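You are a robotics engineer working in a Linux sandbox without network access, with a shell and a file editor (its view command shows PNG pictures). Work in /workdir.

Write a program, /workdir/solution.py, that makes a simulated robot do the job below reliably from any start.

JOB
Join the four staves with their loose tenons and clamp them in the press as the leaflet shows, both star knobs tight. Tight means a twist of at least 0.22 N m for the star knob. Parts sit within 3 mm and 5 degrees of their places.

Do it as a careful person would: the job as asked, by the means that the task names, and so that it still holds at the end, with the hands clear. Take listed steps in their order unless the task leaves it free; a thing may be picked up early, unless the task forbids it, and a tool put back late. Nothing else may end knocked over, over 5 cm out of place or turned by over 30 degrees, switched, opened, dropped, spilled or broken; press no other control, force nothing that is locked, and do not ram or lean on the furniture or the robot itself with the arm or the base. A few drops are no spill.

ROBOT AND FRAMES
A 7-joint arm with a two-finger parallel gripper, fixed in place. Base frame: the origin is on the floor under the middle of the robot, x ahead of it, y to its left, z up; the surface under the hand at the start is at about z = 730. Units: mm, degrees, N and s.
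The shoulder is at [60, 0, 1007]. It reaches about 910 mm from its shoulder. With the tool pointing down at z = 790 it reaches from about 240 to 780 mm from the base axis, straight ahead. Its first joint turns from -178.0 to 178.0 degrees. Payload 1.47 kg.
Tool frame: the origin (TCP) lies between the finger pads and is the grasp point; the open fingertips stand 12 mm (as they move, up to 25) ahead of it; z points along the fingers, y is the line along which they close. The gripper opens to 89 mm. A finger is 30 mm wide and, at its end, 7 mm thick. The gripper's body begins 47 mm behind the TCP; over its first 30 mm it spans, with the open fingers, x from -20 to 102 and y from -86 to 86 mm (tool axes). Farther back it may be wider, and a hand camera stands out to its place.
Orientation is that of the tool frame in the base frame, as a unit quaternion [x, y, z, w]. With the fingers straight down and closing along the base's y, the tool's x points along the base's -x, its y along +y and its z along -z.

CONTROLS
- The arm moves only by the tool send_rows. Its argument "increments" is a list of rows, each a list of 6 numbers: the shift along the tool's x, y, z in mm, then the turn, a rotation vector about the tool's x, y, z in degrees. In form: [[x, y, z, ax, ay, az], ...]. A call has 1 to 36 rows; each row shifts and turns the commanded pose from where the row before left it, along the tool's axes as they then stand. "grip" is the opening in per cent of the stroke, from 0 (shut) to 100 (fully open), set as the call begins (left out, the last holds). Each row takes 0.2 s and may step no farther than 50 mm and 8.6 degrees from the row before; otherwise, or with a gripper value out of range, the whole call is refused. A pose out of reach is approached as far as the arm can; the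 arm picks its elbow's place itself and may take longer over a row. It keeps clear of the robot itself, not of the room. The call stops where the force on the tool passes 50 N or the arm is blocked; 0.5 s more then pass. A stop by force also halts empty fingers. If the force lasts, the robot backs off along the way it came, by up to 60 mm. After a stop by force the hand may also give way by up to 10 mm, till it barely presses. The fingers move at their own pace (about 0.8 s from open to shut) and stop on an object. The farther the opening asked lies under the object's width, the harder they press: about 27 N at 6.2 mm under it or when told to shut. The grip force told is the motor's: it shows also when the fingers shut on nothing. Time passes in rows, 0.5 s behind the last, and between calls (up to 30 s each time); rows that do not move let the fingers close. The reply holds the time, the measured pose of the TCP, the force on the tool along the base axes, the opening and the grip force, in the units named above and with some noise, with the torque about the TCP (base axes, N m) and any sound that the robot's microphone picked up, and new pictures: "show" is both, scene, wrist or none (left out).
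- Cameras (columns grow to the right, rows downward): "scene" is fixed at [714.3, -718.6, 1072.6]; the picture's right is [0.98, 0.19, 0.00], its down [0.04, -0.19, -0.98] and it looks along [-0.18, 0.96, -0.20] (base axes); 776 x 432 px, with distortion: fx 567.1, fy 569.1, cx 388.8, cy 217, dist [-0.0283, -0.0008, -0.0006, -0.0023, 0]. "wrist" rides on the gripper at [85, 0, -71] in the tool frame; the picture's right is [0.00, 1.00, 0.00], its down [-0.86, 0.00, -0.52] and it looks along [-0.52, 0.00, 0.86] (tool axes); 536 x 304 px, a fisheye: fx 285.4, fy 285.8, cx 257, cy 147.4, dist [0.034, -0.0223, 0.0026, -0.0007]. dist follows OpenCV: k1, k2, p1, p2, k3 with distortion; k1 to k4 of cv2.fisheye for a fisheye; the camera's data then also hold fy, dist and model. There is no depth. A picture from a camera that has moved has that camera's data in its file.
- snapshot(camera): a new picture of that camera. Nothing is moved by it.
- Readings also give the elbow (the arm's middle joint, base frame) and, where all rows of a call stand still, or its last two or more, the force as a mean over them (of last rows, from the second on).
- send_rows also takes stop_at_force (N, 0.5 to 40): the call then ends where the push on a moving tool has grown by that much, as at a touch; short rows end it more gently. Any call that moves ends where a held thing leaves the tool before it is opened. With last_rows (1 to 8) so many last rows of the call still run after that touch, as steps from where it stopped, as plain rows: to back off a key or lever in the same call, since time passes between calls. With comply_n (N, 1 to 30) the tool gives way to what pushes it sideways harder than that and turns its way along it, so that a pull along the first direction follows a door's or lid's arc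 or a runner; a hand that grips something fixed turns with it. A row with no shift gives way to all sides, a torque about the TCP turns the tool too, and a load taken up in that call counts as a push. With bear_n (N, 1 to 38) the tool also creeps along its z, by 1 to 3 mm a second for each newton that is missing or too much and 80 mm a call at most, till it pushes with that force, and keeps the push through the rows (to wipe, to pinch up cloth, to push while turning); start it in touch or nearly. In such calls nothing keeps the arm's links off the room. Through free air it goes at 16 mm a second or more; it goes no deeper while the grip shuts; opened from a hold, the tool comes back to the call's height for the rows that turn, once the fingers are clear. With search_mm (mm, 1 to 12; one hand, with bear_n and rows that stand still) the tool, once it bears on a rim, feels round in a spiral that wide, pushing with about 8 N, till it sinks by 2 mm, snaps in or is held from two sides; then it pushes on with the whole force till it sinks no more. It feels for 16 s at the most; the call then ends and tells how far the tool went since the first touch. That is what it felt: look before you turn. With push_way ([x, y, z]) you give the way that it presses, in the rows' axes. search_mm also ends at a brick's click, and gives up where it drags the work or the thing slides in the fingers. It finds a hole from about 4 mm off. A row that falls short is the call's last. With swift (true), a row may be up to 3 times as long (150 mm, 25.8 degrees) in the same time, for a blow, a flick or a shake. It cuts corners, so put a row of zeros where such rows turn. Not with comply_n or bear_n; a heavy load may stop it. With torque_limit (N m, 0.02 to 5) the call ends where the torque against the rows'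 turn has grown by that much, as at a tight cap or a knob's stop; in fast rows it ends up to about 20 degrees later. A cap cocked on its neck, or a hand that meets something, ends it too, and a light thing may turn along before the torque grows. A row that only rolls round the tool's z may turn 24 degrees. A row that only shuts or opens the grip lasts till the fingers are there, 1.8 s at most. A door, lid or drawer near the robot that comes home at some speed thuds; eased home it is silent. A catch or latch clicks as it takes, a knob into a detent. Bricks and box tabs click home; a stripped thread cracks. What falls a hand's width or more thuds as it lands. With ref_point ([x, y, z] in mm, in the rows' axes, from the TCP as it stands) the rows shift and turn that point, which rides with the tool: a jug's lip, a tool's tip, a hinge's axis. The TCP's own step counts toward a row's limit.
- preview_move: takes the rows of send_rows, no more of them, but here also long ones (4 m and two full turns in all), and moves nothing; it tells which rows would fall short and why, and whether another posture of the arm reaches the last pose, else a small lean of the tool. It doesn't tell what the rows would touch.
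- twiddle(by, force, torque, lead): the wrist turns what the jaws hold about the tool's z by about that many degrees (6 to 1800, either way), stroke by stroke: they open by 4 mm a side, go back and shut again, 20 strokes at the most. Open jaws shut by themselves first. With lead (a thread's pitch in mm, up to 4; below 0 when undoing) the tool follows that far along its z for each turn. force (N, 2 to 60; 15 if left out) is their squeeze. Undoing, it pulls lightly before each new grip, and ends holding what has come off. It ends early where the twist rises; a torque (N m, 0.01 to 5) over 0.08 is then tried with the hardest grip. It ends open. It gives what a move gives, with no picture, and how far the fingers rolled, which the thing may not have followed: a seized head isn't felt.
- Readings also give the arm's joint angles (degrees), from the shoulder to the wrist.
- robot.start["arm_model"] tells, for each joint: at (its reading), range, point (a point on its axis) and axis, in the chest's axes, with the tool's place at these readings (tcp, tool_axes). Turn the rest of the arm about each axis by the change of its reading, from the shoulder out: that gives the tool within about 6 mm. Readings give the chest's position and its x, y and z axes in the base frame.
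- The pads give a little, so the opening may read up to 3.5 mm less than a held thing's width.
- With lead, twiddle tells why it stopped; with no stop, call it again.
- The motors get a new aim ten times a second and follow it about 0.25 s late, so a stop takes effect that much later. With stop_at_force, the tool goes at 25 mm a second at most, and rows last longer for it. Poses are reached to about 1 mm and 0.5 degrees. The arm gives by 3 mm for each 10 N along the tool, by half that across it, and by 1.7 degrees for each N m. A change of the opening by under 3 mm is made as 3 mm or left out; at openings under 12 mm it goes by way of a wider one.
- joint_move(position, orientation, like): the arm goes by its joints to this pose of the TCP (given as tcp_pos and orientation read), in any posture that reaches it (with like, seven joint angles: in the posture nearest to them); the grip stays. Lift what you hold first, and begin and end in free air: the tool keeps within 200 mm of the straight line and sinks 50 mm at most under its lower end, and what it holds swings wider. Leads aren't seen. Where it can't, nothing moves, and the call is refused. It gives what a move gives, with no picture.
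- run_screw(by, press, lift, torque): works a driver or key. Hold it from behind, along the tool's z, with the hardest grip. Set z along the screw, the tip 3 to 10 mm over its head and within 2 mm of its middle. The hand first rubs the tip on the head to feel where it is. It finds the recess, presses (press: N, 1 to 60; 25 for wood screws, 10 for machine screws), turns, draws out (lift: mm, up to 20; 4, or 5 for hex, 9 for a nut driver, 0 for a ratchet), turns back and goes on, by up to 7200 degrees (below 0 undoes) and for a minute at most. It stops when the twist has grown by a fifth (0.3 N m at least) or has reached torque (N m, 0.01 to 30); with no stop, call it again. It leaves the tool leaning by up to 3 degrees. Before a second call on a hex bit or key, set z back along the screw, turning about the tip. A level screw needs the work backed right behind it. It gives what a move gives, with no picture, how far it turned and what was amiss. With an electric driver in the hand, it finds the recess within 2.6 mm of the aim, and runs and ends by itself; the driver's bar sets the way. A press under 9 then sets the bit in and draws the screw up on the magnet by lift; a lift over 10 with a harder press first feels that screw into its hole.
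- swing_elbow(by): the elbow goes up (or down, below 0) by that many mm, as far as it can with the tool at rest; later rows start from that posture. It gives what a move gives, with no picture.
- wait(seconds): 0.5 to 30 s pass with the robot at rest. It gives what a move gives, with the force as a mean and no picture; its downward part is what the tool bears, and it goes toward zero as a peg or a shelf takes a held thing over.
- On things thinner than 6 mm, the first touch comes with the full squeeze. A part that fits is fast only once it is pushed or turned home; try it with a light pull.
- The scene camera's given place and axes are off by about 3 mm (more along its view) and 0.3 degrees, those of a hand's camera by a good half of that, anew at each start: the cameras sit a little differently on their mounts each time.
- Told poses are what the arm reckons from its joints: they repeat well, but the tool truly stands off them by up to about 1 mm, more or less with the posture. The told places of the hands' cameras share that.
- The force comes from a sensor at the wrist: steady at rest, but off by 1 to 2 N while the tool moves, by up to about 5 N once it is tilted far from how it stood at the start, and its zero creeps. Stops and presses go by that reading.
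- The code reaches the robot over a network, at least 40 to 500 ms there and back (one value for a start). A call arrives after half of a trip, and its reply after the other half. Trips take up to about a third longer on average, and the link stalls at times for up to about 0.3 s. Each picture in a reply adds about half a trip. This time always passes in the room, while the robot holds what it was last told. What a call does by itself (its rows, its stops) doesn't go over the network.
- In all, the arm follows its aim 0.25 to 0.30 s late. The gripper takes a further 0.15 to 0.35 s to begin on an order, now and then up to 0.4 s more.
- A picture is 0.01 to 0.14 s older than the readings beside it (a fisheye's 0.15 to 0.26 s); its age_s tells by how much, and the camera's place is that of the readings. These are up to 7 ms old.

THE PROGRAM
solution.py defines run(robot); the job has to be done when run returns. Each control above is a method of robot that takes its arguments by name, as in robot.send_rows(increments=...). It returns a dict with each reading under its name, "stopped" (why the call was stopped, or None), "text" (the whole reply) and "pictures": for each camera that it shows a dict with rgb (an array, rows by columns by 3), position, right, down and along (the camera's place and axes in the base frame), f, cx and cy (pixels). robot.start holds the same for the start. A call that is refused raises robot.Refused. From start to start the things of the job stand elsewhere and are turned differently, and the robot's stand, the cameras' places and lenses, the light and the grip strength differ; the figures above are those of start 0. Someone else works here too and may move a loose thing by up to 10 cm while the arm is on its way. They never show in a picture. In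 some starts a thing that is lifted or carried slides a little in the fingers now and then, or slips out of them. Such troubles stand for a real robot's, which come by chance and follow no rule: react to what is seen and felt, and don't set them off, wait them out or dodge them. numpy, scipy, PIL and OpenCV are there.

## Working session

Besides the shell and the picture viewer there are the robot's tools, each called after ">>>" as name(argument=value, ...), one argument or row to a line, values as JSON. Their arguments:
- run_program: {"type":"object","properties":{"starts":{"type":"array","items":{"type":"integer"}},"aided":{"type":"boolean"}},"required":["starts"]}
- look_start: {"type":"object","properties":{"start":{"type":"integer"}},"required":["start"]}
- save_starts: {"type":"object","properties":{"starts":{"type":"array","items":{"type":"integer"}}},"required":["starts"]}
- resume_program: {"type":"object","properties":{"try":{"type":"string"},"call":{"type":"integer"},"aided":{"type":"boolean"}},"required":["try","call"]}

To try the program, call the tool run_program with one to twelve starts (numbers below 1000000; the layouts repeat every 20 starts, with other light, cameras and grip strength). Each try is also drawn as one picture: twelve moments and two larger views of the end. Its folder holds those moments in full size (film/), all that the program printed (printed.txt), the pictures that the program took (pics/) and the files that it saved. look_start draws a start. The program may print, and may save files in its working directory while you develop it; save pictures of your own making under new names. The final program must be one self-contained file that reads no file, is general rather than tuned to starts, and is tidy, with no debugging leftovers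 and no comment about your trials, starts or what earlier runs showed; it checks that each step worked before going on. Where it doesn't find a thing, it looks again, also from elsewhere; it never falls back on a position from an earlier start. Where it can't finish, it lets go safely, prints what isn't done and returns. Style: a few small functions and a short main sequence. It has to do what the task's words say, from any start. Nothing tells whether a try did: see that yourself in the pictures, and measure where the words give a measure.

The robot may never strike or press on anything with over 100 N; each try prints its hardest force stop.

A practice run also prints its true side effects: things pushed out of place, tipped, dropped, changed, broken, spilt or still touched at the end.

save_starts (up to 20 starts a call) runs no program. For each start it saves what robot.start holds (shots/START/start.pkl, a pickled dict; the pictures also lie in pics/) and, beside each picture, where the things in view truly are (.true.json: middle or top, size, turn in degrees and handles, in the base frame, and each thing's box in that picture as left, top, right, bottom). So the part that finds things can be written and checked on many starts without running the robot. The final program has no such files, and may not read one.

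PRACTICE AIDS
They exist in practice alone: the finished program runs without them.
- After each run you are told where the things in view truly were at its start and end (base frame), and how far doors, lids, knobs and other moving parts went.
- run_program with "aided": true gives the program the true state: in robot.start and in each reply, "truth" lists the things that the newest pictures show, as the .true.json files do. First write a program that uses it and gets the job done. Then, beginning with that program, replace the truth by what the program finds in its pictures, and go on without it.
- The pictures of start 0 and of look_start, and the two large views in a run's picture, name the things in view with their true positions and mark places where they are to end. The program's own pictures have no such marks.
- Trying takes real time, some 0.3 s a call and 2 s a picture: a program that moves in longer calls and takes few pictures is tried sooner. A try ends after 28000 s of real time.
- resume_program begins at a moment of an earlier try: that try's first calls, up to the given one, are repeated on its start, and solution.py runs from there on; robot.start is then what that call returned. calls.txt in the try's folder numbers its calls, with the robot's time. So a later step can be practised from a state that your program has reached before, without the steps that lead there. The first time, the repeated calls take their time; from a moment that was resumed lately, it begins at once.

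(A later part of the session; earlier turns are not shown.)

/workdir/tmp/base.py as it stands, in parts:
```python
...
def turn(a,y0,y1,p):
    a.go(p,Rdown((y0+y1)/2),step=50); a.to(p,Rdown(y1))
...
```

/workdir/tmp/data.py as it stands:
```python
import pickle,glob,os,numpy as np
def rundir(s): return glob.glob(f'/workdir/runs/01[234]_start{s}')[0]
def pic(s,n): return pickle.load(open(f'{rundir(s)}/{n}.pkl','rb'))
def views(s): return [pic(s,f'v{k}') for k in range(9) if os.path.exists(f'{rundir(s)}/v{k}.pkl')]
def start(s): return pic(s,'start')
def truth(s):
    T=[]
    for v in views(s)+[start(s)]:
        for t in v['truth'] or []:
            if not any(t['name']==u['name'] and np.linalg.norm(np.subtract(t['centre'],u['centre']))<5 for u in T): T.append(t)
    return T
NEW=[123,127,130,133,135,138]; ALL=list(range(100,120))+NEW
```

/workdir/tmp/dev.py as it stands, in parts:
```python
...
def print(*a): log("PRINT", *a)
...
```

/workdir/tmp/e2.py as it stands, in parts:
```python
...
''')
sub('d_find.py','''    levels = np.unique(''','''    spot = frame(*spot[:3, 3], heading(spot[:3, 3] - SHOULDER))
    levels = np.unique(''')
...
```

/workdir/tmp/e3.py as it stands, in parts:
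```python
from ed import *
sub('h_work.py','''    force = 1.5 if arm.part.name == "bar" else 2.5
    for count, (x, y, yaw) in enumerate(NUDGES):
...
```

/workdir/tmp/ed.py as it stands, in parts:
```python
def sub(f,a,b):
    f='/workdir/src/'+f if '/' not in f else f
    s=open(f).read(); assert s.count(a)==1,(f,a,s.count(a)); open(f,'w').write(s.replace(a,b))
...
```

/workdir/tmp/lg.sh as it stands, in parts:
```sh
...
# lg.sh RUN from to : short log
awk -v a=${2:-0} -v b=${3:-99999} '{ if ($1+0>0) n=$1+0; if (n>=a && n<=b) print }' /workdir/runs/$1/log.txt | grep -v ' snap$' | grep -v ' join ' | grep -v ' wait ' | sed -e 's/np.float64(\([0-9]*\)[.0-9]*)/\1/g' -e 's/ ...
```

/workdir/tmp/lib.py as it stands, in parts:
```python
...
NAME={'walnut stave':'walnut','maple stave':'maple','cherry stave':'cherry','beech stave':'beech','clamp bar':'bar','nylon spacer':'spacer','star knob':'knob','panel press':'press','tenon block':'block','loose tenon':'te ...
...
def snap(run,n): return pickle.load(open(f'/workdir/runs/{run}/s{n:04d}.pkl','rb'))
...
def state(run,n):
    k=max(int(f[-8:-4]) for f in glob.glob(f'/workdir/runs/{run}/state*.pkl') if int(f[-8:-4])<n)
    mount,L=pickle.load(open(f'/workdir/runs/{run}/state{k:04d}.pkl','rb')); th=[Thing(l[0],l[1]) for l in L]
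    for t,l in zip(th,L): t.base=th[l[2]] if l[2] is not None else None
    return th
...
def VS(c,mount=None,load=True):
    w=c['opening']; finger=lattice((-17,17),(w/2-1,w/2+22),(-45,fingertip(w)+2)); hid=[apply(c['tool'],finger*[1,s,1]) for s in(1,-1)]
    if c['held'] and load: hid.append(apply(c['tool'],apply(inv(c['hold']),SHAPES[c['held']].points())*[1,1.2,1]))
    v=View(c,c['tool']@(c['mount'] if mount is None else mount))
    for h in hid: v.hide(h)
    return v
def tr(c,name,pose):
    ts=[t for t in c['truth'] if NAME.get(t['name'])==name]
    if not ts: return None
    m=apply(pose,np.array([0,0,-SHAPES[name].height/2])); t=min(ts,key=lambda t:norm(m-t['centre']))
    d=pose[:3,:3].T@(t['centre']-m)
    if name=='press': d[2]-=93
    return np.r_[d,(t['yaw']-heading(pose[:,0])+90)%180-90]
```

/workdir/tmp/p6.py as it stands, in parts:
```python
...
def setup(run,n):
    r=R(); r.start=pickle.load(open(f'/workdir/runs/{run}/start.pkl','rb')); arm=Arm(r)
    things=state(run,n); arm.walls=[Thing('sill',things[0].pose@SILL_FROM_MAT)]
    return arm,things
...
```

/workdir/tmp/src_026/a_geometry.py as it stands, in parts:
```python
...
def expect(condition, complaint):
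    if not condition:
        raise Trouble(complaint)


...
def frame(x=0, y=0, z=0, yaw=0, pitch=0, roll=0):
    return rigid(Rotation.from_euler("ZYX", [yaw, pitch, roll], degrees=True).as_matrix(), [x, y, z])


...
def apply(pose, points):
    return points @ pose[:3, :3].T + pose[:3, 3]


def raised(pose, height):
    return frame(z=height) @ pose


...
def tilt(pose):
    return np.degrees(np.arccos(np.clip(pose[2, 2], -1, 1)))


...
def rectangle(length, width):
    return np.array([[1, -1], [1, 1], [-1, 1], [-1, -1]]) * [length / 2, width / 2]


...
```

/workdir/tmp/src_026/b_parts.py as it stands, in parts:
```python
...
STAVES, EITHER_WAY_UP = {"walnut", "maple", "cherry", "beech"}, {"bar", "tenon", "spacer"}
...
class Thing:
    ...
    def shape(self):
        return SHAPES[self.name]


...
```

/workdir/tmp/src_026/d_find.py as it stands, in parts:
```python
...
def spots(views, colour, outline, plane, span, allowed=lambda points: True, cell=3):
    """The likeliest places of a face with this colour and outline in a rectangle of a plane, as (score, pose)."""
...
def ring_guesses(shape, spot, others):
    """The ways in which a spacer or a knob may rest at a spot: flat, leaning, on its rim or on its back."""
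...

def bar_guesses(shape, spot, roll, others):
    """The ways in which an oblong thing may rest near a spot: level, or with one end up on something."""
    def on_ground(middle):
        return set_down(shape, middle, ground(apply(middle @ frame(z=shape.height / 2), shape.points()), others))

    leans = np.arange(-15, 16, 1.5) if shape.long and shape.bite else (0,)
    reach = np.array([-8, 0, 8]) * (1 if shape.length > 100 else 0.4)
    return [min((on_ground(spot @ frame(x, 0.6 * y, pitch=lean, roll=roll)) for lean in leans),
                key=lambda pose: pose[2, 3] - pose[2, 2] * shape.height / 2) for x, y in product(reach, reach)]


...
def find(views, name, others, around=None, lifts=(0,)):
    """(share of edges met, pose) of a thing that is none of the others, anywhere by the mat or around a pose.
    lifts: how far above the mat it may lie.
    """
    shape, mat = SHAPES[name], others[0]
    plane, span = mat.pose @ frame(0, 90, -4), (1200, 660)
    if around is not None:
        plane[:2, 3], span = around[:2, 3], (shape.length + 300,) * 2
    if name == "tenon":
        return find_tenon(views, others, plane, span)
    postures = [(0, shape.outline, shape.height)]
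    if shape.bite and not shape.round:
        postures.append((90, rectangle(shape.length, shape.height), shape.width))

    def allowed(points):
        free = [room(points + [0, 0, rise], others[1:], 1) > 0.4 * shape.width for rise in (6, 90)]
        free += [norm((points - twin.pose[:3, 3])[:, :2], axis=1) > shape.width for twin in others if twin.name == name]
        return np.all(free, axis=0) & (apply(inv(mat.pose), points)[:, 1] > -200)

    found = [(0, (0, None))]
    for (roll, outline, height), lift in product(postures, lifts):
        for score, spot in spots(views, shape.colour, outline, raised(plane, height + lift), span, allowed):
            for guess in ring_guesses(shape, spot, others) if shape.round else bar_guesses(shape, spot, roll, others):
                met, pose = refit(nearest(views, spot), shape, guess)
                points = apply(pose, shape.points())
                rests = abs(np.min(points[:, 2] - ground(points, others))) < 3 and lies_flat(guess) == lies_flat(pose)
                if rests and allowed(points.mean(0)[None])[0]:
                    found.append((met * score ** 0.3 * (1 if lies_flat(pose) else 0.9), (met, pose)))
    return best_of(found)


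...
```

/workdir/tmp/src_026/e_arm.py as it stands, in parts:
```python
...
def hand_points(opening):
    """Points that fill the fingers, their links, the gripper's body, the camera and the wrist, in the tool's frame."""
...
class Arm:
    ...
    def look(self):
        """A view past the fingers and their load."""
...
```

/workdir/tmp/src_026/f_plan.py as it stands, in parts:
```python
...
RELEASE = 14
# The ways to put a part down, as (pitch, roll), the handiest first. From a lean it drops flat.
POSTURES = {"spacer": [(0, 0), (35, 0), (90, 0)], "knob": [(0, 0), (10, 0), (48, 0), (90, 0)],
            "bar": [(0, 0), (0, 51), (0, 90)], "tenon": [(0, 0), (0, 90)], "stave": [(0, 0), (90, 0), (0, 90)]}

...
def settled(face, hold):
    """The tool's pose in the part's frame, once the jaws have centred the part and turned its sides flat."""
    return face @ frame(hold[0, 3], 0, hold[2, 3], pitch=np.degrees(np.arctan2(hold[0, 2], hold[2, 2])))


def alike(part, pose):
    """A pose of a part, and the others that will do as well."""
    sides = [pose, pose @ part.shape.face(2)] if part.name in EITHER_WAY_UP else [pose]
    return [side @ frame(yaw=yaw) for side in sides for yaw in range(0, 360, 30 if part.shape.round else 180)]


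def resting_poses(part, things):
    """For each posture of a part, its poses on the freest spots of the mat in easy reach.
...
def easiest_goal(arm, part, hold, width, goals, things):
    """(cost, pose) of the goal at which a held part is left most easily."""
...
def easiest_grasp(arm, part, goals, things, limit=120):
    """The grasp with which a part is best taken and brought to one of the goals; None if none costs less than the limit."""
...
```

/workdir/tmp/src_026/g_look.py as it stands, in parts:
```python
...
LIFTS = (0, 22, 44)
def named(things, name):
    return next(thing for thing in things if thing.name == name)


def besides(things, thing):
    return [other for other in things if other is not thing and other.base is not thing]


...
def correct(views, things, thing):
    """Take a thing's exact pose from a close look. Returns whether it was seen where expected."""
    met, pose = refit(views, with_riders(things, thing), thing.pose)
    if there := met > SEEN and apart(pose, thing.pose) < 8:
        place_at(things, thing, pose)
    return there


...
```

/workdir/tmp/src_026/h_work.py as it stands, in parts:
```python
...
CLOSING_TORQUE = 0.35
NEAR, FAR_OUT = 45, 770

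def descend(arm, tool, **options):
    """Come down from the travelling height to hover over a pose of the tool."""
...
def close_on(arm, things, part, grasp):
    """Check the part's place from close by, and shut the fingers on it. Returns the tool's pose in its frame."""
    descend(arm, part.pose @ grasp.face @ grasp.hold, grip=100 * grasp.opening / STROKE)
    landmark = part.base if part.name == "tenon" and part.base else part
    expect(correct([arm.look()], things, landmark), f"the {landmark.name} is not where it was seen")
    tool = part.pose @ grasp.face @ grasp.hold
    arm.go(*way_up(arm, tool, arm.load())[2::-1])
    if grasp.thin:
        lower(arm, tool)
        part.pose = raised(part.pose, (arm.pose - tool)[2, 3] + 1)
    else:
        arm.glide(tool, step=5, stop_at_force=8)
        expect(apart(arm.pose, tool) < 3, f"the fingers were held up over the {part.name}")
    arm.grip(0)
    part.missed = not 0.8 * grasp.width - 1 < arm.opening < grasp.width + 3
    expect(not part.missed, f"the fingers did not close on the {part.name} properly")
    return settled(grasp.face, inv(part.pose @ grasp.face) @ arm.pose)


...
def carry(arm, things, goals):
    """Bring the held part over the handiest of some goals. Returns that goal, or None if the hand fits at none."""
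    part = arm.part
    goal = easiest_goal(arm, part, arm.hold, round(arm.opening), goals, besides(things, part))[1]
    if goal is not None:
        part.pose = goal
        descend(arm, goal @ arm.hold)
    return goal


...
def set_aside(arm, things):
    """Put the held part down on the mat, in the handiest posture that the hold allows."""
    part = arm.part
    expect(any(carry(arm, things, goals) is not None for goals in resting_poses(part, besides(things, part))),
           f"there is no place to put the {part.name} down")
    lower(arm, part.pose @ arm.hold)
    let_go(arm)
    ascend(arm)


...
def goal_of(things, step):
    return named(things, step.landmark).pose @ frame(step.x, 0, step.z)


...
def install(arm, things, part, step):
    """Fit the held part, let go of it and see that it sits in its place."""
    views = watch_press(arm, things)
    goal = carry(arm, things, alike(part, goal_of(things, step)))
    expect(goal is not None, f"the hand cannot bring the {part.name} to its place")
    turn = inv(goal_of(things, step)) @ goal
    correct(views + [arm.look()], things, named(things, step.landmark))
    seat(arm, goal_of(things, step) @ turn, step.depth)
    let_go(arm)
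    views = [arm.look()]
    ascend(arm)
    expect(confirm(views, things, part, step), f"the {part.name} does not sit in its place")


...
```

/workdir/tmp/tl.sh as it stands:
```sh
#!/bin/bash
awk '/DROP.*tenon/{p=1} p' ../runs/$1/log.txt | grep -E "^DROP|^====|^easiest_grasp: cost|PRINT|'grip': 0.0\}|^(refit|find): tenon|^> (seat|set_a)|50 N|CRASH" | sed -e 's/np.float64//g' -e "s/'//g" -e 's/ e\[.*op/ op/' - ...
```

View /workdir/tmp/a.png

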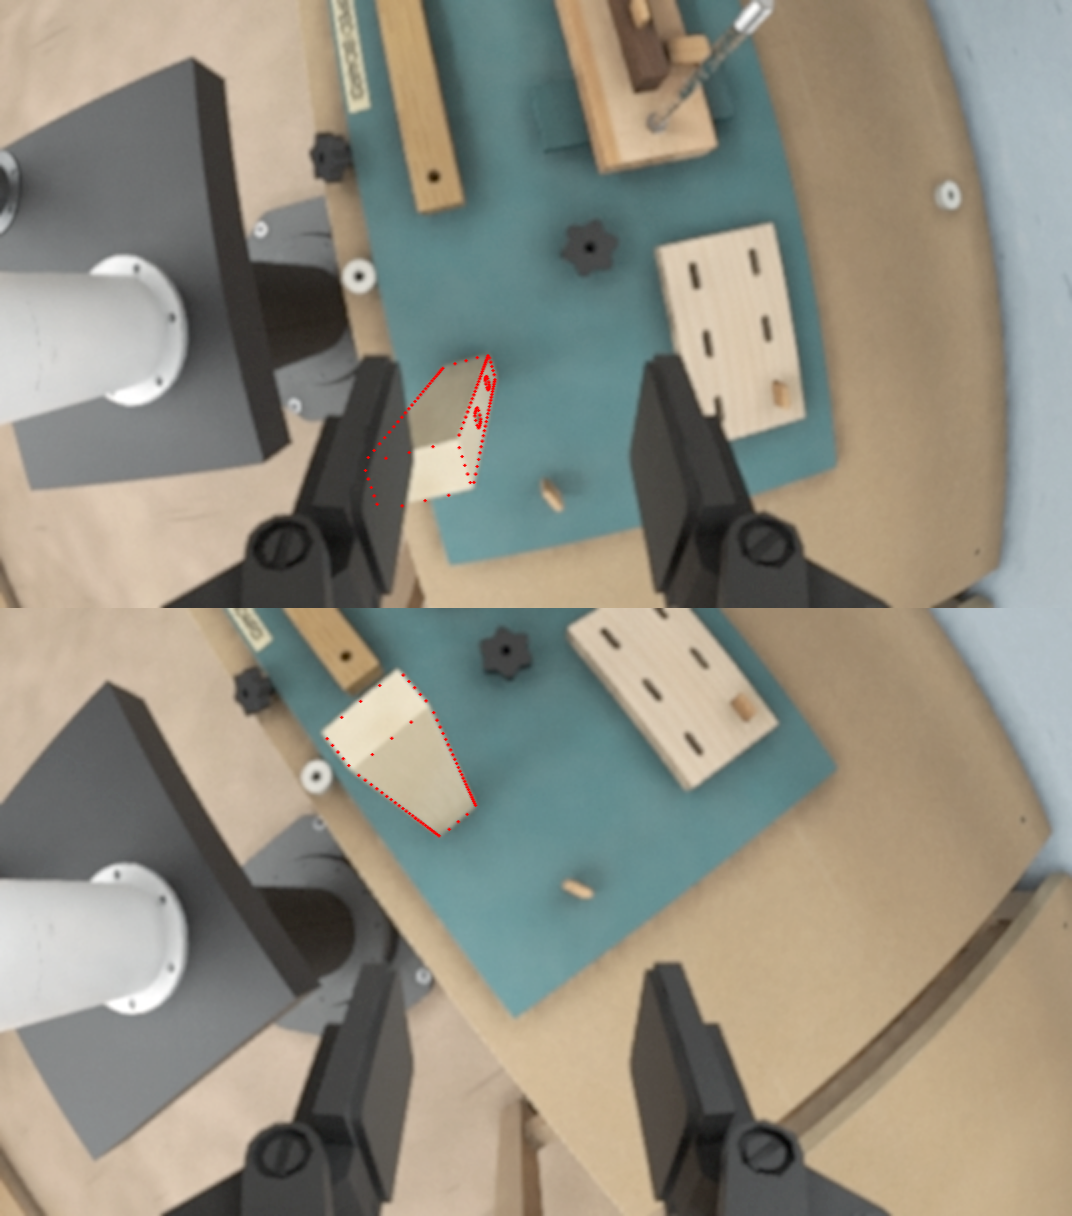

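```bash
cd /workdir; for s in 450 452 457 445 451; do echo "== $s"; grep -n "PRINT\|DROP" runs/026_start$s/log.txt | grep -v "not done" | cut -c1-100 | tail -16; grep -m1 "not done" runs/026_start$s/log.txt; done
```

```text
== 450
220:DROP lift maple 165
225:PRINT the maple slipped out of the fingers
583:DROP lift bar 191
588:PRINT the bar slipped out of the fingers
724:DROP carry spacer 0.68
725:PRINT a place is out of reach
794:DROP lift knob 185
799:PRINT the knob slipped out of the fingers
826:PRINT there is no place to put the knob down
828:PRINT there is no place to put the knob down
830:PRINT there is no place to put the knob down
832:PRINT there is no place to put the knob down
834:PRINT there is no place to put the knob down
836:PRINT there is no place to put the knob down
838:PRINT there is no place to put the knob down
PRINT not done: assemble knob
== 452
374:DROP lift cherry 77
377:PRINT the cherry slipped out of the fingers
570:PRINT the fingers were held up over the bar
598:PRINT the bar slipped out of the fingers
708:DROP carry spacer 0.27
713:PRINT the spacer slipped out of the fingers
794:PRINT the spacer did not go all the way in
906:DROP lift knob 71
911:PRINT the knob slipped out of the fingers
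938:PRINT there is no place to put the knob down
940:PRINT there is no place to put the knob down
942:PRINT there is no place to put the knob down
944:PRINT there is no place to put the knob down
946:PRINT there is no place to put the knob down
948:PRINT there is no place to put the knob down
950:PRINT there is no place to put the knob down
PRINT not done: assemble knob
== 457
231:DROP lift maple 199
236:PRINT the maple slipped out of the fingers
582:DROP lift bar 200
587:PRINT the bar slipped out of the fingers
651:DROP carry spacer 0.59
656:PRINT the spacer slipped out of the fingers
733:PRINT the hand cannot get at the spacer
746:PRINT the hand cannot get at the spacer
802:PRINT the hand cannot get at the spacer
815:PRINT the hand cannot get at the spacer
828:PRINT the hand cannot get at the spacer
841:PRINT the hand cannot get at the spacer
854:PRINT the hand cannot get at the spacer
867:PRINT the hand cannot get at the spacer
880:PRINT the hand cannot get at the spacer
893:PRINT the hand cannot get at the spacer
PRINT not done: assemble spacer
== 445
240:DROP lift maple 170
245:PRINT the maple slipped out of the fingers
505:DROP lift tenon 83
510:PRINT the tenon slipped out of the fingers
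537:PRINT the tenon is not where it was seen
556:PRINT the tenon is not where it was seen
575:PRINT the tenon is not where it was seen
594:PRINT the tenon is not where it was seen
613:PRINT the tenon is not where it was seen
632:PRINT the tenon is not where it was seen
651:PRINT the tenon is not where it was seen
PRINT not done: assemble tenon
== 451
133:PRINT the walnut does not sit in its place
228:DROP lift tenon 163
233:PRINT the tenon slipped out of the fingers
332:PRINT the hand cannot get at the tenon
344:PRINT the hand cannot get at the tenon
591:DROP lift cherry 187
596:PRINT the cherry slipped out of the fingers
697:PRINT the hand cannot get at the tenon
709:PRINT the hand cannot get at the tenon
721:PRINT the hand cannot get at the tenon
733:PRINT the hand cannot get at the tenon
745:PRINT the hand cannot get at the tenon
757:PRINT the hand cannot get at the tenon
769:PRINT the hand cannot get at the tenon
781:PRINT the hand cannot get at the tenon
PRINT not done: assemble tenon
```

```bash
cd /workdir; f(){ sed -n $2,$3p runs/026_start$1/log.txt | grep -v "wait\|snap$" | sed -e 's/ e\[[^]]*\]//' -e 's/ M\[[^]]*\]//' -e 's/mean force.*//' -e 's/np.float64//' | cut -c1-170; }; f 450 799 830; echo; f 452 911 942; echo; f 450 722 730; echo; f 445 510 540
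```

```text
PRINT the knob slipped out of the fingers
  597 send1 {'grip': 15.730337078651685} t1029 [456.3, 236.0, 1019.7] F[-0.5, -0.5, -0.1] op13.9 J3 14.7 J7 135.9  
  598 send8  t1031 [456.0, 236.1, 1079.7] F[-0.6, -0.5, 0.0] op13.9 J3 14.8 J7 135.5  
> locate knob @call 598
  599 join  t1037 [453.7, 256.1, 1054.4] F[-1.3, -0.6, -0.4] op13.9 J3 10.5 J7 -110.1 
  602 join  t1040 [511.2, 130.6, 1054.3] F[-1.2, -0.3, -0.6] op13.9 J3 2.0 J7 -110.0 
find: knob met 0.74 [530.2 176.  740.1] y-152.2 t180.0 T[530.0, 175.0, 752.0] y148.0 t180 d(local)[ 0.6 -0.8 -0.4] (0.7s)
easiest_grasp: None (0.1s)
easiest_grasp: None (0.2s)
easiest_grasp: None (0.2s)
easiest_grasp: None (3.1s)
easiest_grasp: cost 11.2 face [ 0. -0. -1.] lean 45 at [6.4 0.  5.6] open 59 (11.2s)
  605 join  t1061 [524.5, 173.6, 1052.9] F[-1.2, 1.9, -1.3] op13.9 J3 0.0 J7 -24.9 
  606 send8 {'grip': (66.29213483146067)} t1064 [524.3, 173.1, 858.2] F[-1.1, 1.7, -1.1] op59.2 J3 -107.8 J7 -43.2 
refit: knob met 0.64 [530.6 175.9 740.1] y-152.0 t180.0 moved [-0.3 -0.3 -0.  -0.2] T[530.0, 175.0, 752.0] y148.0 t180 d(local)[ 0.9 -0.5 -0.4] (0.0s)
  609 send4  t1066 [524.8, 173.0, 798.3] F[-1.2, 1.6, -1.2] op59.2 J3 -121.5 J7 -48.6  
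  610 send8 {'stop_at_force': 8} t1068 [525.2, 172.8, 768.5] F[-1.2, 1.8, -1.2] op59.2 J3 -126.0 J7 -50.5 
  611 send1 {'grip': 0.0} t1070 [525.3, 172.9, 769.0] F[-1.4, 1.8, -1.1] op37.2 J3 -125.9 J7 -50.5  
  612 send4  t1072 [525.6, 172.7, 789.0] F[-1.1, 1.9, -1.4] op37.2 J3 -122.8 J7 -49.6 
  613 send12  t1075 [525.7, 172.2, 1054.1] F[-1.0, 2.0, -1.6] op37.2 J3 -0.3 J7 -25.6 
> set_aside  @call 613
PRINT there is no place to put the knob down
> set_aside  @call 613
PRINT there is no place to put the knob down
> set_aside  @call 613
PRINT there is no place to put the knob down

PRINT the knob slipped out of the fingers
  687 send1 {'grip': 15.730337078651685} t1409 [445.2, -390.1, 901.4] F[-0.5, 0.3, 0.1] op14.0 J3 -3.3 J7 120.2  
  688 send8  t1411 [445.1, -390.0, 1052.6] F[-0.7, 0.2, 0.2] op14.0 J3 -4.8 J7 117.4 
> locate knob @call 688
  689 join  t1417 [479.7, -370.1, 1054.4] F[-1.8, 0.0, 0.3] op14.0 J3 1.7 J7 -105.4 
  692 join  t1420 [375.1, -462.5, 1054.1] F[-2.1, 0.1, 0.2] op14.0 J3 -0.5 J7 -106.0 
find: knob met 0.70 [ 383.1 -385.4  739.6] y83.0 t180.0 T[383.0, -385.0, 752.0] y-157.0 t180 d(local)[ 0.4 -0.1 -0.9] (0.8s)
easiest_grasp: None (0.1s)
easiest_grasp: None (0.2s)
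easiest_grasp: None (0.3s)
easiest_grasp: None (1.6s)
easiest_grasp: cost 11.2 face [ 0. -0. -1.] lean 45 at [6.4 0.  5.6] open 59 (9.5s)
  695 join  t1441 [383.6, -378.9, 1053.1] F[-1.0, 1.6, -0.7] op14.0 J3 2.3 J7 89.1 
  696 send8 {'grip': (66.29213483146067)} t1444 [383.7, -379.4, 857.9] F[-0.9, 1.4, -0.4] op59.1 J3 0.7 J7 123.4 
refit: knob met 0.67 [ 382.8 -385.4  739.6] y82.7 t180.0 moved [-0.1 -0.2 -0.   0.3] T[383.0, -385.0, 752.0] y-157.0 t180 d(local)[ 0.5  0.1 -0.9] (0.0s)
  699 send4  t1447 [383.5, -379.5, 798.3] F[-1.0, 1.7, -0.6] op59.1 J3 -0.6 J7 135.8  
  700 send7 {'stop_at_force': 8} t1450 [384.0, -379.9, 768.5] F[-0.9, 1.6, -0.6] op59.1 J3 -1.1 J7 141.3 
  701 send1 {'grip': 0.0} t1452 [383.9, -379.8, 768.5] F[-0.8, 1.5, -0.5] op37.3 J3 -1.1 J7 141.3  
  702 send4  t1454 [384.0, -380.1, 787.9] F[-1.0, 1.3, -1.0] op37.3 J3 -1.0 J7 137.7 
  703 send12  t1457 [384.2, -379.4, 1053.9] F[-0.8, 1.4, -0.9] op37.3 J3 -0.2 J7 89.9 
> set_aside  @call 703
PRINT there is no place to put the knob down
> set_aside  @call 703
PRINT there is no place to put the knob down
> set_aside  @call 703
PRINT there is no place to put the knob down

  539 send4  t920 [394.0, -521.7, 788.1] F[-0.8, -0.2, -0.1] op23.6 J3 1.0 J7 149.7 
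  540 send12  t924 [394.8, -522.0, 1053.1] F[-0.7, 0.0, 0.0] op23.6 J3 0.0 J7 149.2 
DROP carry spacer 0.68
PRINT a place is out of reach
> set_aside  @call 540
  541 join  t930 [528.7, 103.8, 1053.2] F[-0.9, -0.3, 0.1] op23.6 J3 9.8 J7 -107.6 
  542 send9  t932 [528.2, 103.7, 827.2] F[-0.8, 0.0, 0.1] op23.6 J3 9.4 J7 -105.3 
  543 send15 {'stop_at_force': 5} t936 [528.6, 103.9, 773.8] F[-0.8, -0.2, 0.3] op23.6 J3 8.6 J7 -103.7 
  544 send9 {'stop_at_force': 2.5} t938 [528.8, 103.9, 767.9] F[-0.9, -0.2, 0.6] op23.6 J3 8.5 J7 -103.5 stopped in row 6: the force on the tool changed by as much as was

PRINT the tenon slipped out of the fingers
  381 send1 {'grip': 15.730337078651685} t640 [526.4, -298.7, 931.5] F[0.5, 0.4, -0.2] op14.1 J3 2.9 J7 -131.2  
  382 send8  t642 [526.3, -298.7, 1051.5] F[0.5, 0.3, -0.2] op14.1 J3 2.4 J7 -128.8 
> locate block @call 382
  383 join  t643 [509.2, -220.8, 1054.9] F[0.5, 0.4, 0.0] op14.1 J3 0.9 J7 -108.5 
  386 join  t646 [430.5, -335.9, 1054.5] F[0.4, 0.6, -0.3] op14.1 J3 -7.4 J7 -109.2 
refit: block met 0.92 [ 489.8 -254.8  757.1] y-89.9 t0.0 moved [-0.8 -0.1  0.   0. ] T[490.0, -255.0, 749.0] y-90.0 t0 d(local)[0.2 0.2 0.4] (0.0s)
> locate tenon @call 388
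  389 join  t648 [535.7, -270.3, 1054.1] F[0.5, 0.2, -0.3] op14.1 J3 -1.1 J7 -106.6 
  392 join  t652 [453.0, -380.7, 1054.4] F[0.4, 0.1, 0.0] op14.1 J3 -0.5 J7 -106.7 
find: tenon met 0.58 [ 594.5 -192.7  733.1] y89.6 t90.0 T[578.0, -193.0, 739.0] y-90.0 t58 d(local)[-0.4  5.9 -1.4] (0.2s)
easiest_grasp: None (0.7s)
easiest_grasp: None (0.8s)
easiest_grasp: cost 13.2 face [ 0.  1. -0.] lean 8 at [ 8.1  0.  21.7] open 42 (6.4s)
  395 join  t668 [587.2, -192.2, 1051.8] F[0.5, 0.2, -0.3] op14.1 J3 -2.1 J7 158.4 
  396 send8 {'grip': (47.19101123595506)} t670 [587.4, -192.8, 847.5] F[0.5, 0.3, -0.2] op42.0 J3 -2.8 J7 155.6 
refit: tenon met 0.32 [ 595.1 -193.5  733.1] y90.3 t90.0 moved [-0.8 -0.   0.6 -0. ] T[578.0, -193.0, 739.0] y-90.0 t58 d(local)[ 0.6  5.9 -2.1] (0.0s)
PRINT the tenon is not where it was seen
  399 send8  t674 [587.1, -193.5, 1051.4] F[0.5, 0.3, -0.1] op42.0 J3 -5.0 J7 157.9 
> locate tenon @call 399
  400 join  t680 [606.5, -155.0, 1054.4] F[0.2, 0.3, 0.1] op42.0 J3 2.1 J7 -104.8 
```

```bash
cd /workdir/tmp; cat > q2.py <<'E'
from p6 import *
arm,things=setup('026_start452',703)
c=snap('026_start452',698)
part=min([t for t in things if t.name=='knob' and not t.base],key=lambda t:norm(t.pose[:2,3]-[383,-385]))
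v=[VS(snap('026_start452',n)) for n in (691,694)]
others=besides(things,part)
m,part.pose=find(v,'knob',others,frame(383,-385,740)); print(m,part.pose[:3,3],tilt(part.pose))
for k,goals in enumerate(resting_poses(part,others)):
    if k<3: continue
    g=easiest_grasp(arm,part,goals,others); print(g.cost,g.width,g.hold)
    held=settled(g.face,g.hold)
    for dz in (0,-.3,-.6,-1,.5):
      for dx in (0,.5,-.5):
        h=settled(g.face,frame(dx,0,dz)@g.hold)
        cst,goal=easiest_goal(arm,part,h,37,goals,others)
        print(dz,dx,cst, None if goal is None else (apply(goal@h,hand_points(37+RELEASE))[:,2].min(), 180-tilt(goal@h)))
E
python q2.py
```

```text
0.7071502294840597 [ 383.04 -385.36  739.59] 180.0
11.25 37.0 [[-0.71  0.   -0.71  6.41]
 [ 0.    1.    0.    0.  ]
 [ 0.71  0.   -0.71  5.62]
 [ 0.    0.    0.    1.  ]]
0 0 6.920625636212932 (np.float64(734.3692023246922), np.float64(45.0))
0 0.5 2.9713342159016447 (np.float64(734.8692023246922), np.float64(45.0))
0 -0.5 inf None
-0.3 0 6.920625935027319 (np.float64(734.3692023246922), np.float64(45.0))
-0.3 0.5 2.971334324161174 (np.float64(734.8692023246922), np.float64(45.0))
-0.3 -0.5 inf None
-0.6 0 6.920626233841723 (np.float64(734.3692023246922), np.float64(45.0))
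-0.6 0.5 2.971334432420707 (np.float64(734.8692023246922), np.float64(45.0))
-0.6 -0.5 inf None
-1 0 6.920626632261456 (np.float64(734.3692023246922), np.float64(45.0))
-1 0.5 2.971334576766938 (np.float64(734.8692023246922), np.float64(45.0))
-1 -0.5 inf None
0.5 0 6.920625138187999 (np.float64(734.3692023246922), np.float64(45.0))
0.5 0.5 2.971334035468744 (np.float64(734.8692023246922), np.float64(45.0))
0.5 -0.5 inf None
```

```bash
cd /workdir/tmp; cat > e1.py <<'E'
from ed import *
sub('d_find.py','''def bar_guesses(shape, spot, roll, others):
    """The ways in which an oblong thing may rest near a spot: level, or with one end up on something."""''','''def bar_guesses(shape, spot, turn, others):
    """The ways in which an oblong thing, turned so, may rest near a spot: level, or with one end up on something."""''')
sub('d_find.py','''if shape.long and shape.bite else (0,)''','''if shape.long and shape.bite and abs(turn[2, 0]) < 0.5 else (0,)''')
sub('d_find.py','''frame(x, 0.6 * y, pitch=lean, roll=roll))''','''frame(x, 0.6 * y, pitch=lean) @ turn)''')
sub('d_find.py','''    postures = [(0, shape.outline, shape.height)]
    if shape.bite and not shape.round:
        postures.append((90, rectangle(shape.length, shape.height), shape.width))
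''','''    postures = [(frame(), shape.outline, shape.height)]
    if shape.bite and not shape.round:
        postures.append((frame(roll=90), rectangle(shape.length, shape.height), shape.width))
    if name in STAVES:
        postures += [(frame(pitch=end), rectangle(shape.height, shape.width), shape.length) for end in (90, -90)]
''')
sub('d_find.py','''    for (roll, outline, height), lift in product(postures, lifts):
        for score, spot in spots(views, shape.colour, outline, raised(plane, height + lift), span, allowed):
            for guess in ring_guesses(shape, spot, others) if shape.round else bar_guesses(shape, spot, roll, others):''','''    for (turn, outline, height), lift in product(postures, lifts):
        for score, spot in spots(views, shape.colour, outline, raised(plane, height + lift), span, allowed):
            for guess in ring_guesses(shape, spot, others) if shape.round else bar_guesses(shape, spot, turn, others):''')
E
python e1.py; grep -l "^refit: \(maple\|cherry\|walnut\|beech\) .* 85[0-9]\.[0-9]*\] .* t90" ../runs/0[12]*/log.txt | while read f; do echo $f $(grep -B1 -m1 "^refit: \(maple\|cherry\|walnut\|beech\) .* 85[0-9]\.[0-9]*\] .* t90" $f | cut -c1-45); done
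```

```text
../runs/016_start210/log.txt 439 snap refit: beech met 0.77 [528.6 141.1 854. ] y48
../runs/016_start214/log.txt 189 snap refit: maple met 0.73 [ 333.7 -377.7 853.8]
../runs/019_start318/log.txt 254 snap refit: walnut met 0.58 [539.9 36.8 854.4] y1
../runs/022_start401/log.txt 435 snap refit: beech met 0.73 [301.7 437.1 854.3] y-1
../runs/022_start411/log.txt 903 snap refit: maple met 0.60 [359.1 135.1 854.2] y-1
../runs/022_start414/log.txt 106 snap refit: walnut met 0.68 [ 357.6 -406.8 853.8]
../runs/026_start443/log.txt 575 snap refit: maple met 0.52 [326.2 -89.3 855.1] y-9
../runs/026_start453/log.txt 113 snap refit: walnut met 0.66 [501.9 103. 854.7] y-
../runs/026_start458/log.txt 469 snap refit: cherry met 0.52 [276.4 547. 852.9] y-
```

```bash
cd /workdir/tmp; cat > q3.py <<'E'
from lib import *
import time
for run,n,name in [('016_start210',439,'beech'),('016_start214',189,'maple'),('019_start318',254,'walnut'),('022_start401',435,'beech'),('022_start411',903,'maple'),('022_start414',106,'walnut'),('026_start443',575,'maple'),('026_start453',113,'walnut'),('026_start458',469,'cherry')]:
    try: cs=[snap(run,k) for k in (n-3,n)]
    except Exception as e: print(run,e); continue
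    things=state(run,n); part=named(things,name)
    t=[t for c in cs for t in c['truth'] if NAME.get(t['name'])==name][0]
    t0=time.time()
    m,p=find([VS(c) for c in cs],name,besides(things,part),frame(*t['centre'])@frame(30,20),LIFTS)
    print(run,name,round(m,2),p[2,:3],tr(cs[1],name,p)[:3],round(time.time()-t0,1))
E
python q3.py
```

```text
Traceback (most recent call last):
  File "/workdir/tmp/q3.py", line 10, in <module>
    print(run,name,round(m,2),p[2,:3],tr(cs[1],name,p)[:3],round(time.time()-t0,1))
                              ~^^^^^^
TypeError: 'NoneType' object is not subscriptable
```

```bash
cd /workdir/tmp; sed -i 's/    print(run,name,round(m,2),p\[2,:3\]/    print(run,name,round(m,2)) if p is None else print(run,name,round(m,2),p[2,:3]/' q3.py; python q3.py
```

```text
016_start210 beech 0
016_start214 maple 0
019_start318 walnut 0.58 [1. 0. 0.] [-0.41 -0.27 -1.06] 12.9
022_start401 beech 0.73 [-1. -0.  0.] [ 0.25 -0.31 -0.19] 32.1
022_start411 maple 0.73 [ 1. -0.  0.] [0.76 0.86 1.02] 27.5
022_start414 walnut 0.7 [1. 0. 0.] [ 0.18 -1.32 -0.42] 23.5
026_start443 maple 0.69 [-1. -0. -0.] [0.09 1.   0.49] 28.5
026_start453 walnut 0.53 [-1.  0.  0.] [ 0.73 -0.26  0.76] 22.5
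026_start458 cherry 0.68 [-1.  0. -0.] [-1.07  0.34  0.71] 16.7
```

```bash
cd /workdir/tmp; cat > e2.py <<'E'
from ed import *
sub('d_find.py','''    postures = [(frame(), shape.outline, shape.height)]
    if shape.bite and not shape.round:
        postures.append((frame(roll=90), rectangle(shape.length, shape.height), shape.width))
    if name in STAVES:
''','''    postures = [(frame(), shape.outline, shape.height + lift) for lift in lifts]
    if shape.bite and not shape.round:
        postures += [(frame(roll=90), rectangle(shape.length, shape.height), shape.width + lift) for lift in lifts]
    if name in STAVES:
''')
sub('d_find.py','''    for (turn, outline, height), lift in product(postures, lifts):
        for score, spot in spots(views, shape.colour, outline, raised(plane, height + lift), span, allowed):''','''    for turn, outline, height in postures:
        for score, spot in spots(views, shape.colour, outline, raised(plane, height), span, allowed):''')
sub('f_plan.py','''POSTURES = {"spacer": [(0, 0), (35, 0), (90, 0)], "knob": [(0, 0), (10, 0), (48, 0), (90, 0)],
            "bar": [(0, 0), (0, 51), (0, 90)], "tenon": [(0, 0), (0, 90)], "stave": [(0, 0), (90, 0), (0, 90)]}''','''POSTURES = {"spacer": [(0, 0), (35, 0), (90, 0)], "knob": [(0, 0), (10, 0), (48, 0), (90, 0), (180, 0)],
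            "bar": [(0, 0), (0, 51), (0, 90)], "tenon": [(0, 0), (0, 90)], "stave": [(0, 0), (90, 0), (0, 90), (0, 180)]}''')
sub('h_work.py','''    expect(correct([arm.look()], things, landmark), f"the''','''    expect(correct([arm.look()], things, landmark) or grasp.thin, f"the''')
sub('h_work.py','''    """Bring the held part over the handiest of some goals. Returns that goal, or None if the hand fits at none."""
    part = arm.part
    goal = easiest_goal(arm, part, arm.hold, round(arm.opening), goals, besides(things, part))[1]
    if goal is not None:
        part.pose = goal
        descend(arm, goal @ arm.hold)
    return goal
''','''    """Bring the held part over the handiest of some goals. Returns whether the hand fits at any.

    The part is never held quite as planned, so the hand may stop a little short of the goal.
    """
    part, goals = arm.part, [raised(goal, SHORT) for goal in goals]
    goal = easiest_goal(arm, part, arm.hold, round(arm.opening), goals, besides(things, part))[1]
    if goal is not None:
        part.pose = raised(goal, -SHORT)
        descend(arm, part.pose @ arm.hold)
    return goal is not None
''')
sub('h_work.py','''    expect(any(carry(arm, things, goals) is not None for goals in resting_poses''','''    expect(any(carry(arm, things, goals) for goals in resting_poses''')
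sub('h_work.py','''    goal = carry(arm, things, alike(part, goal_of(things, step)))
    expect(goal is not None, f"the hand cannot bring the {part.name} to its place")
    turn = inv(goal_of(things, step)) @ goal
''','''    expect(carry(arm, things, alike(part, goal_of(things, step))), f"the hand cannot bring the {part.name} to its place")
    turn = inv(goal_of(things, step)) @ part.pose
''')
sub('h_work.py','''NEAR, FAR_OUT = 45, 770''','''SHORT, NEAR, FAR_OUT = 1.5, 45, 770''')
E
python e2.py; python q3.py | tail -7; cd ..; f(){ sed -n $2,$3p runs/026_start$1/log.txt | grep -v "wait\|snap$" | sed -e 's/ e\[[^]]*\]//' -e 's/ M\[[^]]*\]//' -e 's/mean force.*//' -e 's/np.float64//' | cut -c1-170; }; f 443 385 432
```

```text
019_start318 walnut 0.58 [1. 0. 0.] [-0.41 -0.27 -1.06] 12.5
022_start401 beech 0.73 [-1. -0.  0.] [ 0.25 -0.31 -0.19] 19.5
022_start411 maple 0.73 [ 1. -0.  0.] [0.76 0.86 1.02] 18.1
022_start414 walnut 0.7 [1. 0. 0.] [ 0.18 -1.32 -0.42] 21.1
026_start443 maple 0.69 [-1. -0. -0.] [0.09 1.   0.49] 21.6
026_start453 walnut 0.35 [-1.  0. -0.] [  0.73 -12.33  -0.09] 16.5
026_start458 cherry 0.68 [-1.  0. -0.] [-1.07  0.34  0.71] 13.8
  292 send2  t587 [381.1, -190.7, 1049.9] F[-0.5, -0.3, 0.5] op20.0 J3 -1.7 J7 -0.5 
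> locate tenon @call 292
  293 join  t590 [399.5, -154.4, 1054.4] F[-0.2, -0.3, 0.5] op20.0 J3 -0.7 J7 -112.9 
  296 join  t593 [320.1, -267.2, 1054.5] F[-0.1, -0.5, 0.6] op20.0 J3 -3.0 J7 -112.4 
refit: tenon met 0.66 [ 380.6 -190.6  771.1] y151.2 t0.0 moved [0.1 0.8 0.  1.2] T[382.0, -191.0, 755.0] y150.0 t0 d(local)[-1.4 -0.3 -1.1] (0.0s)
easiest_grasp: cost 26.8 face [ 0. -1.  0.] lean 62 at [21.   0.  19.9] open 42 (12.4s)
  299 join  t610 [391.7, -171.0, 1054.2] F[-0.6, -0.5, 0.4] op20.0 J3 -0.5 J7 -66.9 
  300 send8 {'grip': (47.19101123595506)} t612 [391.0, -170.6, 865.9] F[-0.6, -0.5, 0.1] op42.0 J3 -2.4 J7 -52.8 
refit: tenon met 0.46 [ 380.1 -191.2  771.1] y152.5 t0.0 moved [ 0.2  0.8 -0.   1.3] T[382.0, -191.0, 755.0] y150.0 t0 d(local)[-1.6 -1.  -1.1] (0.0s)
  303 send4  t615 [390.1, -171.0, 807.0] F[-0.7, -0.7, 0.1] op42.0 J3 -3.3 J7 -46.9  
  304 send8 {'stop_at_force': 5} t617 [390.6, -170.7, 783.0] F[-0.5, -0.4, 0.3] op42.0 J3 -3.7 J7 -43.9 
  305 send10 {'stop_at_force': 2.5} t620 [390.5, -171.5, 771.1] F[-0.6, -0.5, 0.4] op42.0 J3 -4.1 J7 -42.3 
  306 send1 {'grip': 0.0} t621 [389.9, -171.8, 771.3] F[-0.3, -0.4, 0.5] op20.0 J3 -4.1 J7 -42.3  
  307 send4  t623 [389.5, -171.7, 791.1] F[-0.7, -0.4, 0.1] op20.0 J3 -3.7 J7 -45.0 
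  308 send12  t626 [388.2, -171.9, 1060.1] F[-0.7, -0.4, 0.2] op20.0 J3 -1.3 J7 -68.2 
  309 join  t628 [375.2, 259.2, 1068.0] F[-0.9, -0.5, 0.4] op20.0 J3 1.5 J7 -51.1 
  311 snap tenon T[375.0, 248.0, 1044.0] y178.0 t28 d(local)[ 0.2 -0.7  4.2]
refit: press met 0.60 [504.8 190.3 783.1] y-89.6 t0.0 moved [-0.1  0.2  0.   0.2] T[505.0, 190.0, 854.0] y-90.0 t0 d(local)[ 0.3  0.2 91.9] (0.0s)
PRINT the hand cannot bring the tenon to its place
> set_aside  @call 311
  312 join  t633 [399.9, -178.2, 1060.9] F[-0.7, -0.5, 0.2] op20.0 J3 -3.8 J7 -43.9 
  313 send9  t635 [399.8, -178.4, 835.4] F[-0.4, -0.4, 0.5] op20.0 J3 -5.2 J7 -33.7 
  314 send15 {'stop_at_force': 5} t639 [400.0, -178.2, 782.1] F[-0.6, -0.2, 0.3] op20.0 J3 -1.7 J7 -30.1 
  315 send9 {'stop_at_force': 2.5} t641 [400.4, -178.0, 771.4] F[-0.7, -0.5, 0.8] op20.0 J3 -1.8 J7 -29.4 stopped in row 9: the force on the tool changed by as much as wa
  316 send1 {'grip': 38.20224719101124} t642 [400.4, -178.0, 771.4] F[-0.7, -0.6, 0.6] op33.6 J3 -1.8 J7 -29.4  
  317 send5  t644 [410.3, -171.5, 853.1] F[-0.4, -0.2, 0.1] op33.6 J3 -0.7 J7 -33.4 
  318 send8  t648 [410.6, -171.9, 1054.1] F[-1.0, -0.3, 0.2] op33.6 J3 -0.2 J7 -42.9 
> locate tenon @call 318
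  319 join  t650 [454.3, 211.0, 1053.5] F[-1.1, 0.5, 0.7] op33.6 J3 10.7 J7 -110.9 
  322 join  t652 [500.5, 77.0, 1053.9] F[-0.6, -0.2, 0.8] op33.6 J3 1.4 J7 -110.8 
refit: tenon met 0.31 [ 474.7  171.6 1060.6] y-90.5 t0.5 moved [ 2.4  2.5  0.  -1.5] T[505.0, 260.0, 812.0] y-90.0 t0 d(local)[ -88.6   27.4 -233.9] (0.0s)
find: tenon met 0.69 [564.1  87.9 756.1] y47.5 t90.0 T[542.0, 101.0, 785.0] y-93.0 t90 d(local)[ -5.3  28.9 -10.2] (0.2s)
easiest_grasp: None (0.5s)
easiest_grasp: None (1.3s)
easiest_grasp: None (2.7s)
PRINT the hand cannot get at the tenon
> locate tenon @call 324
```

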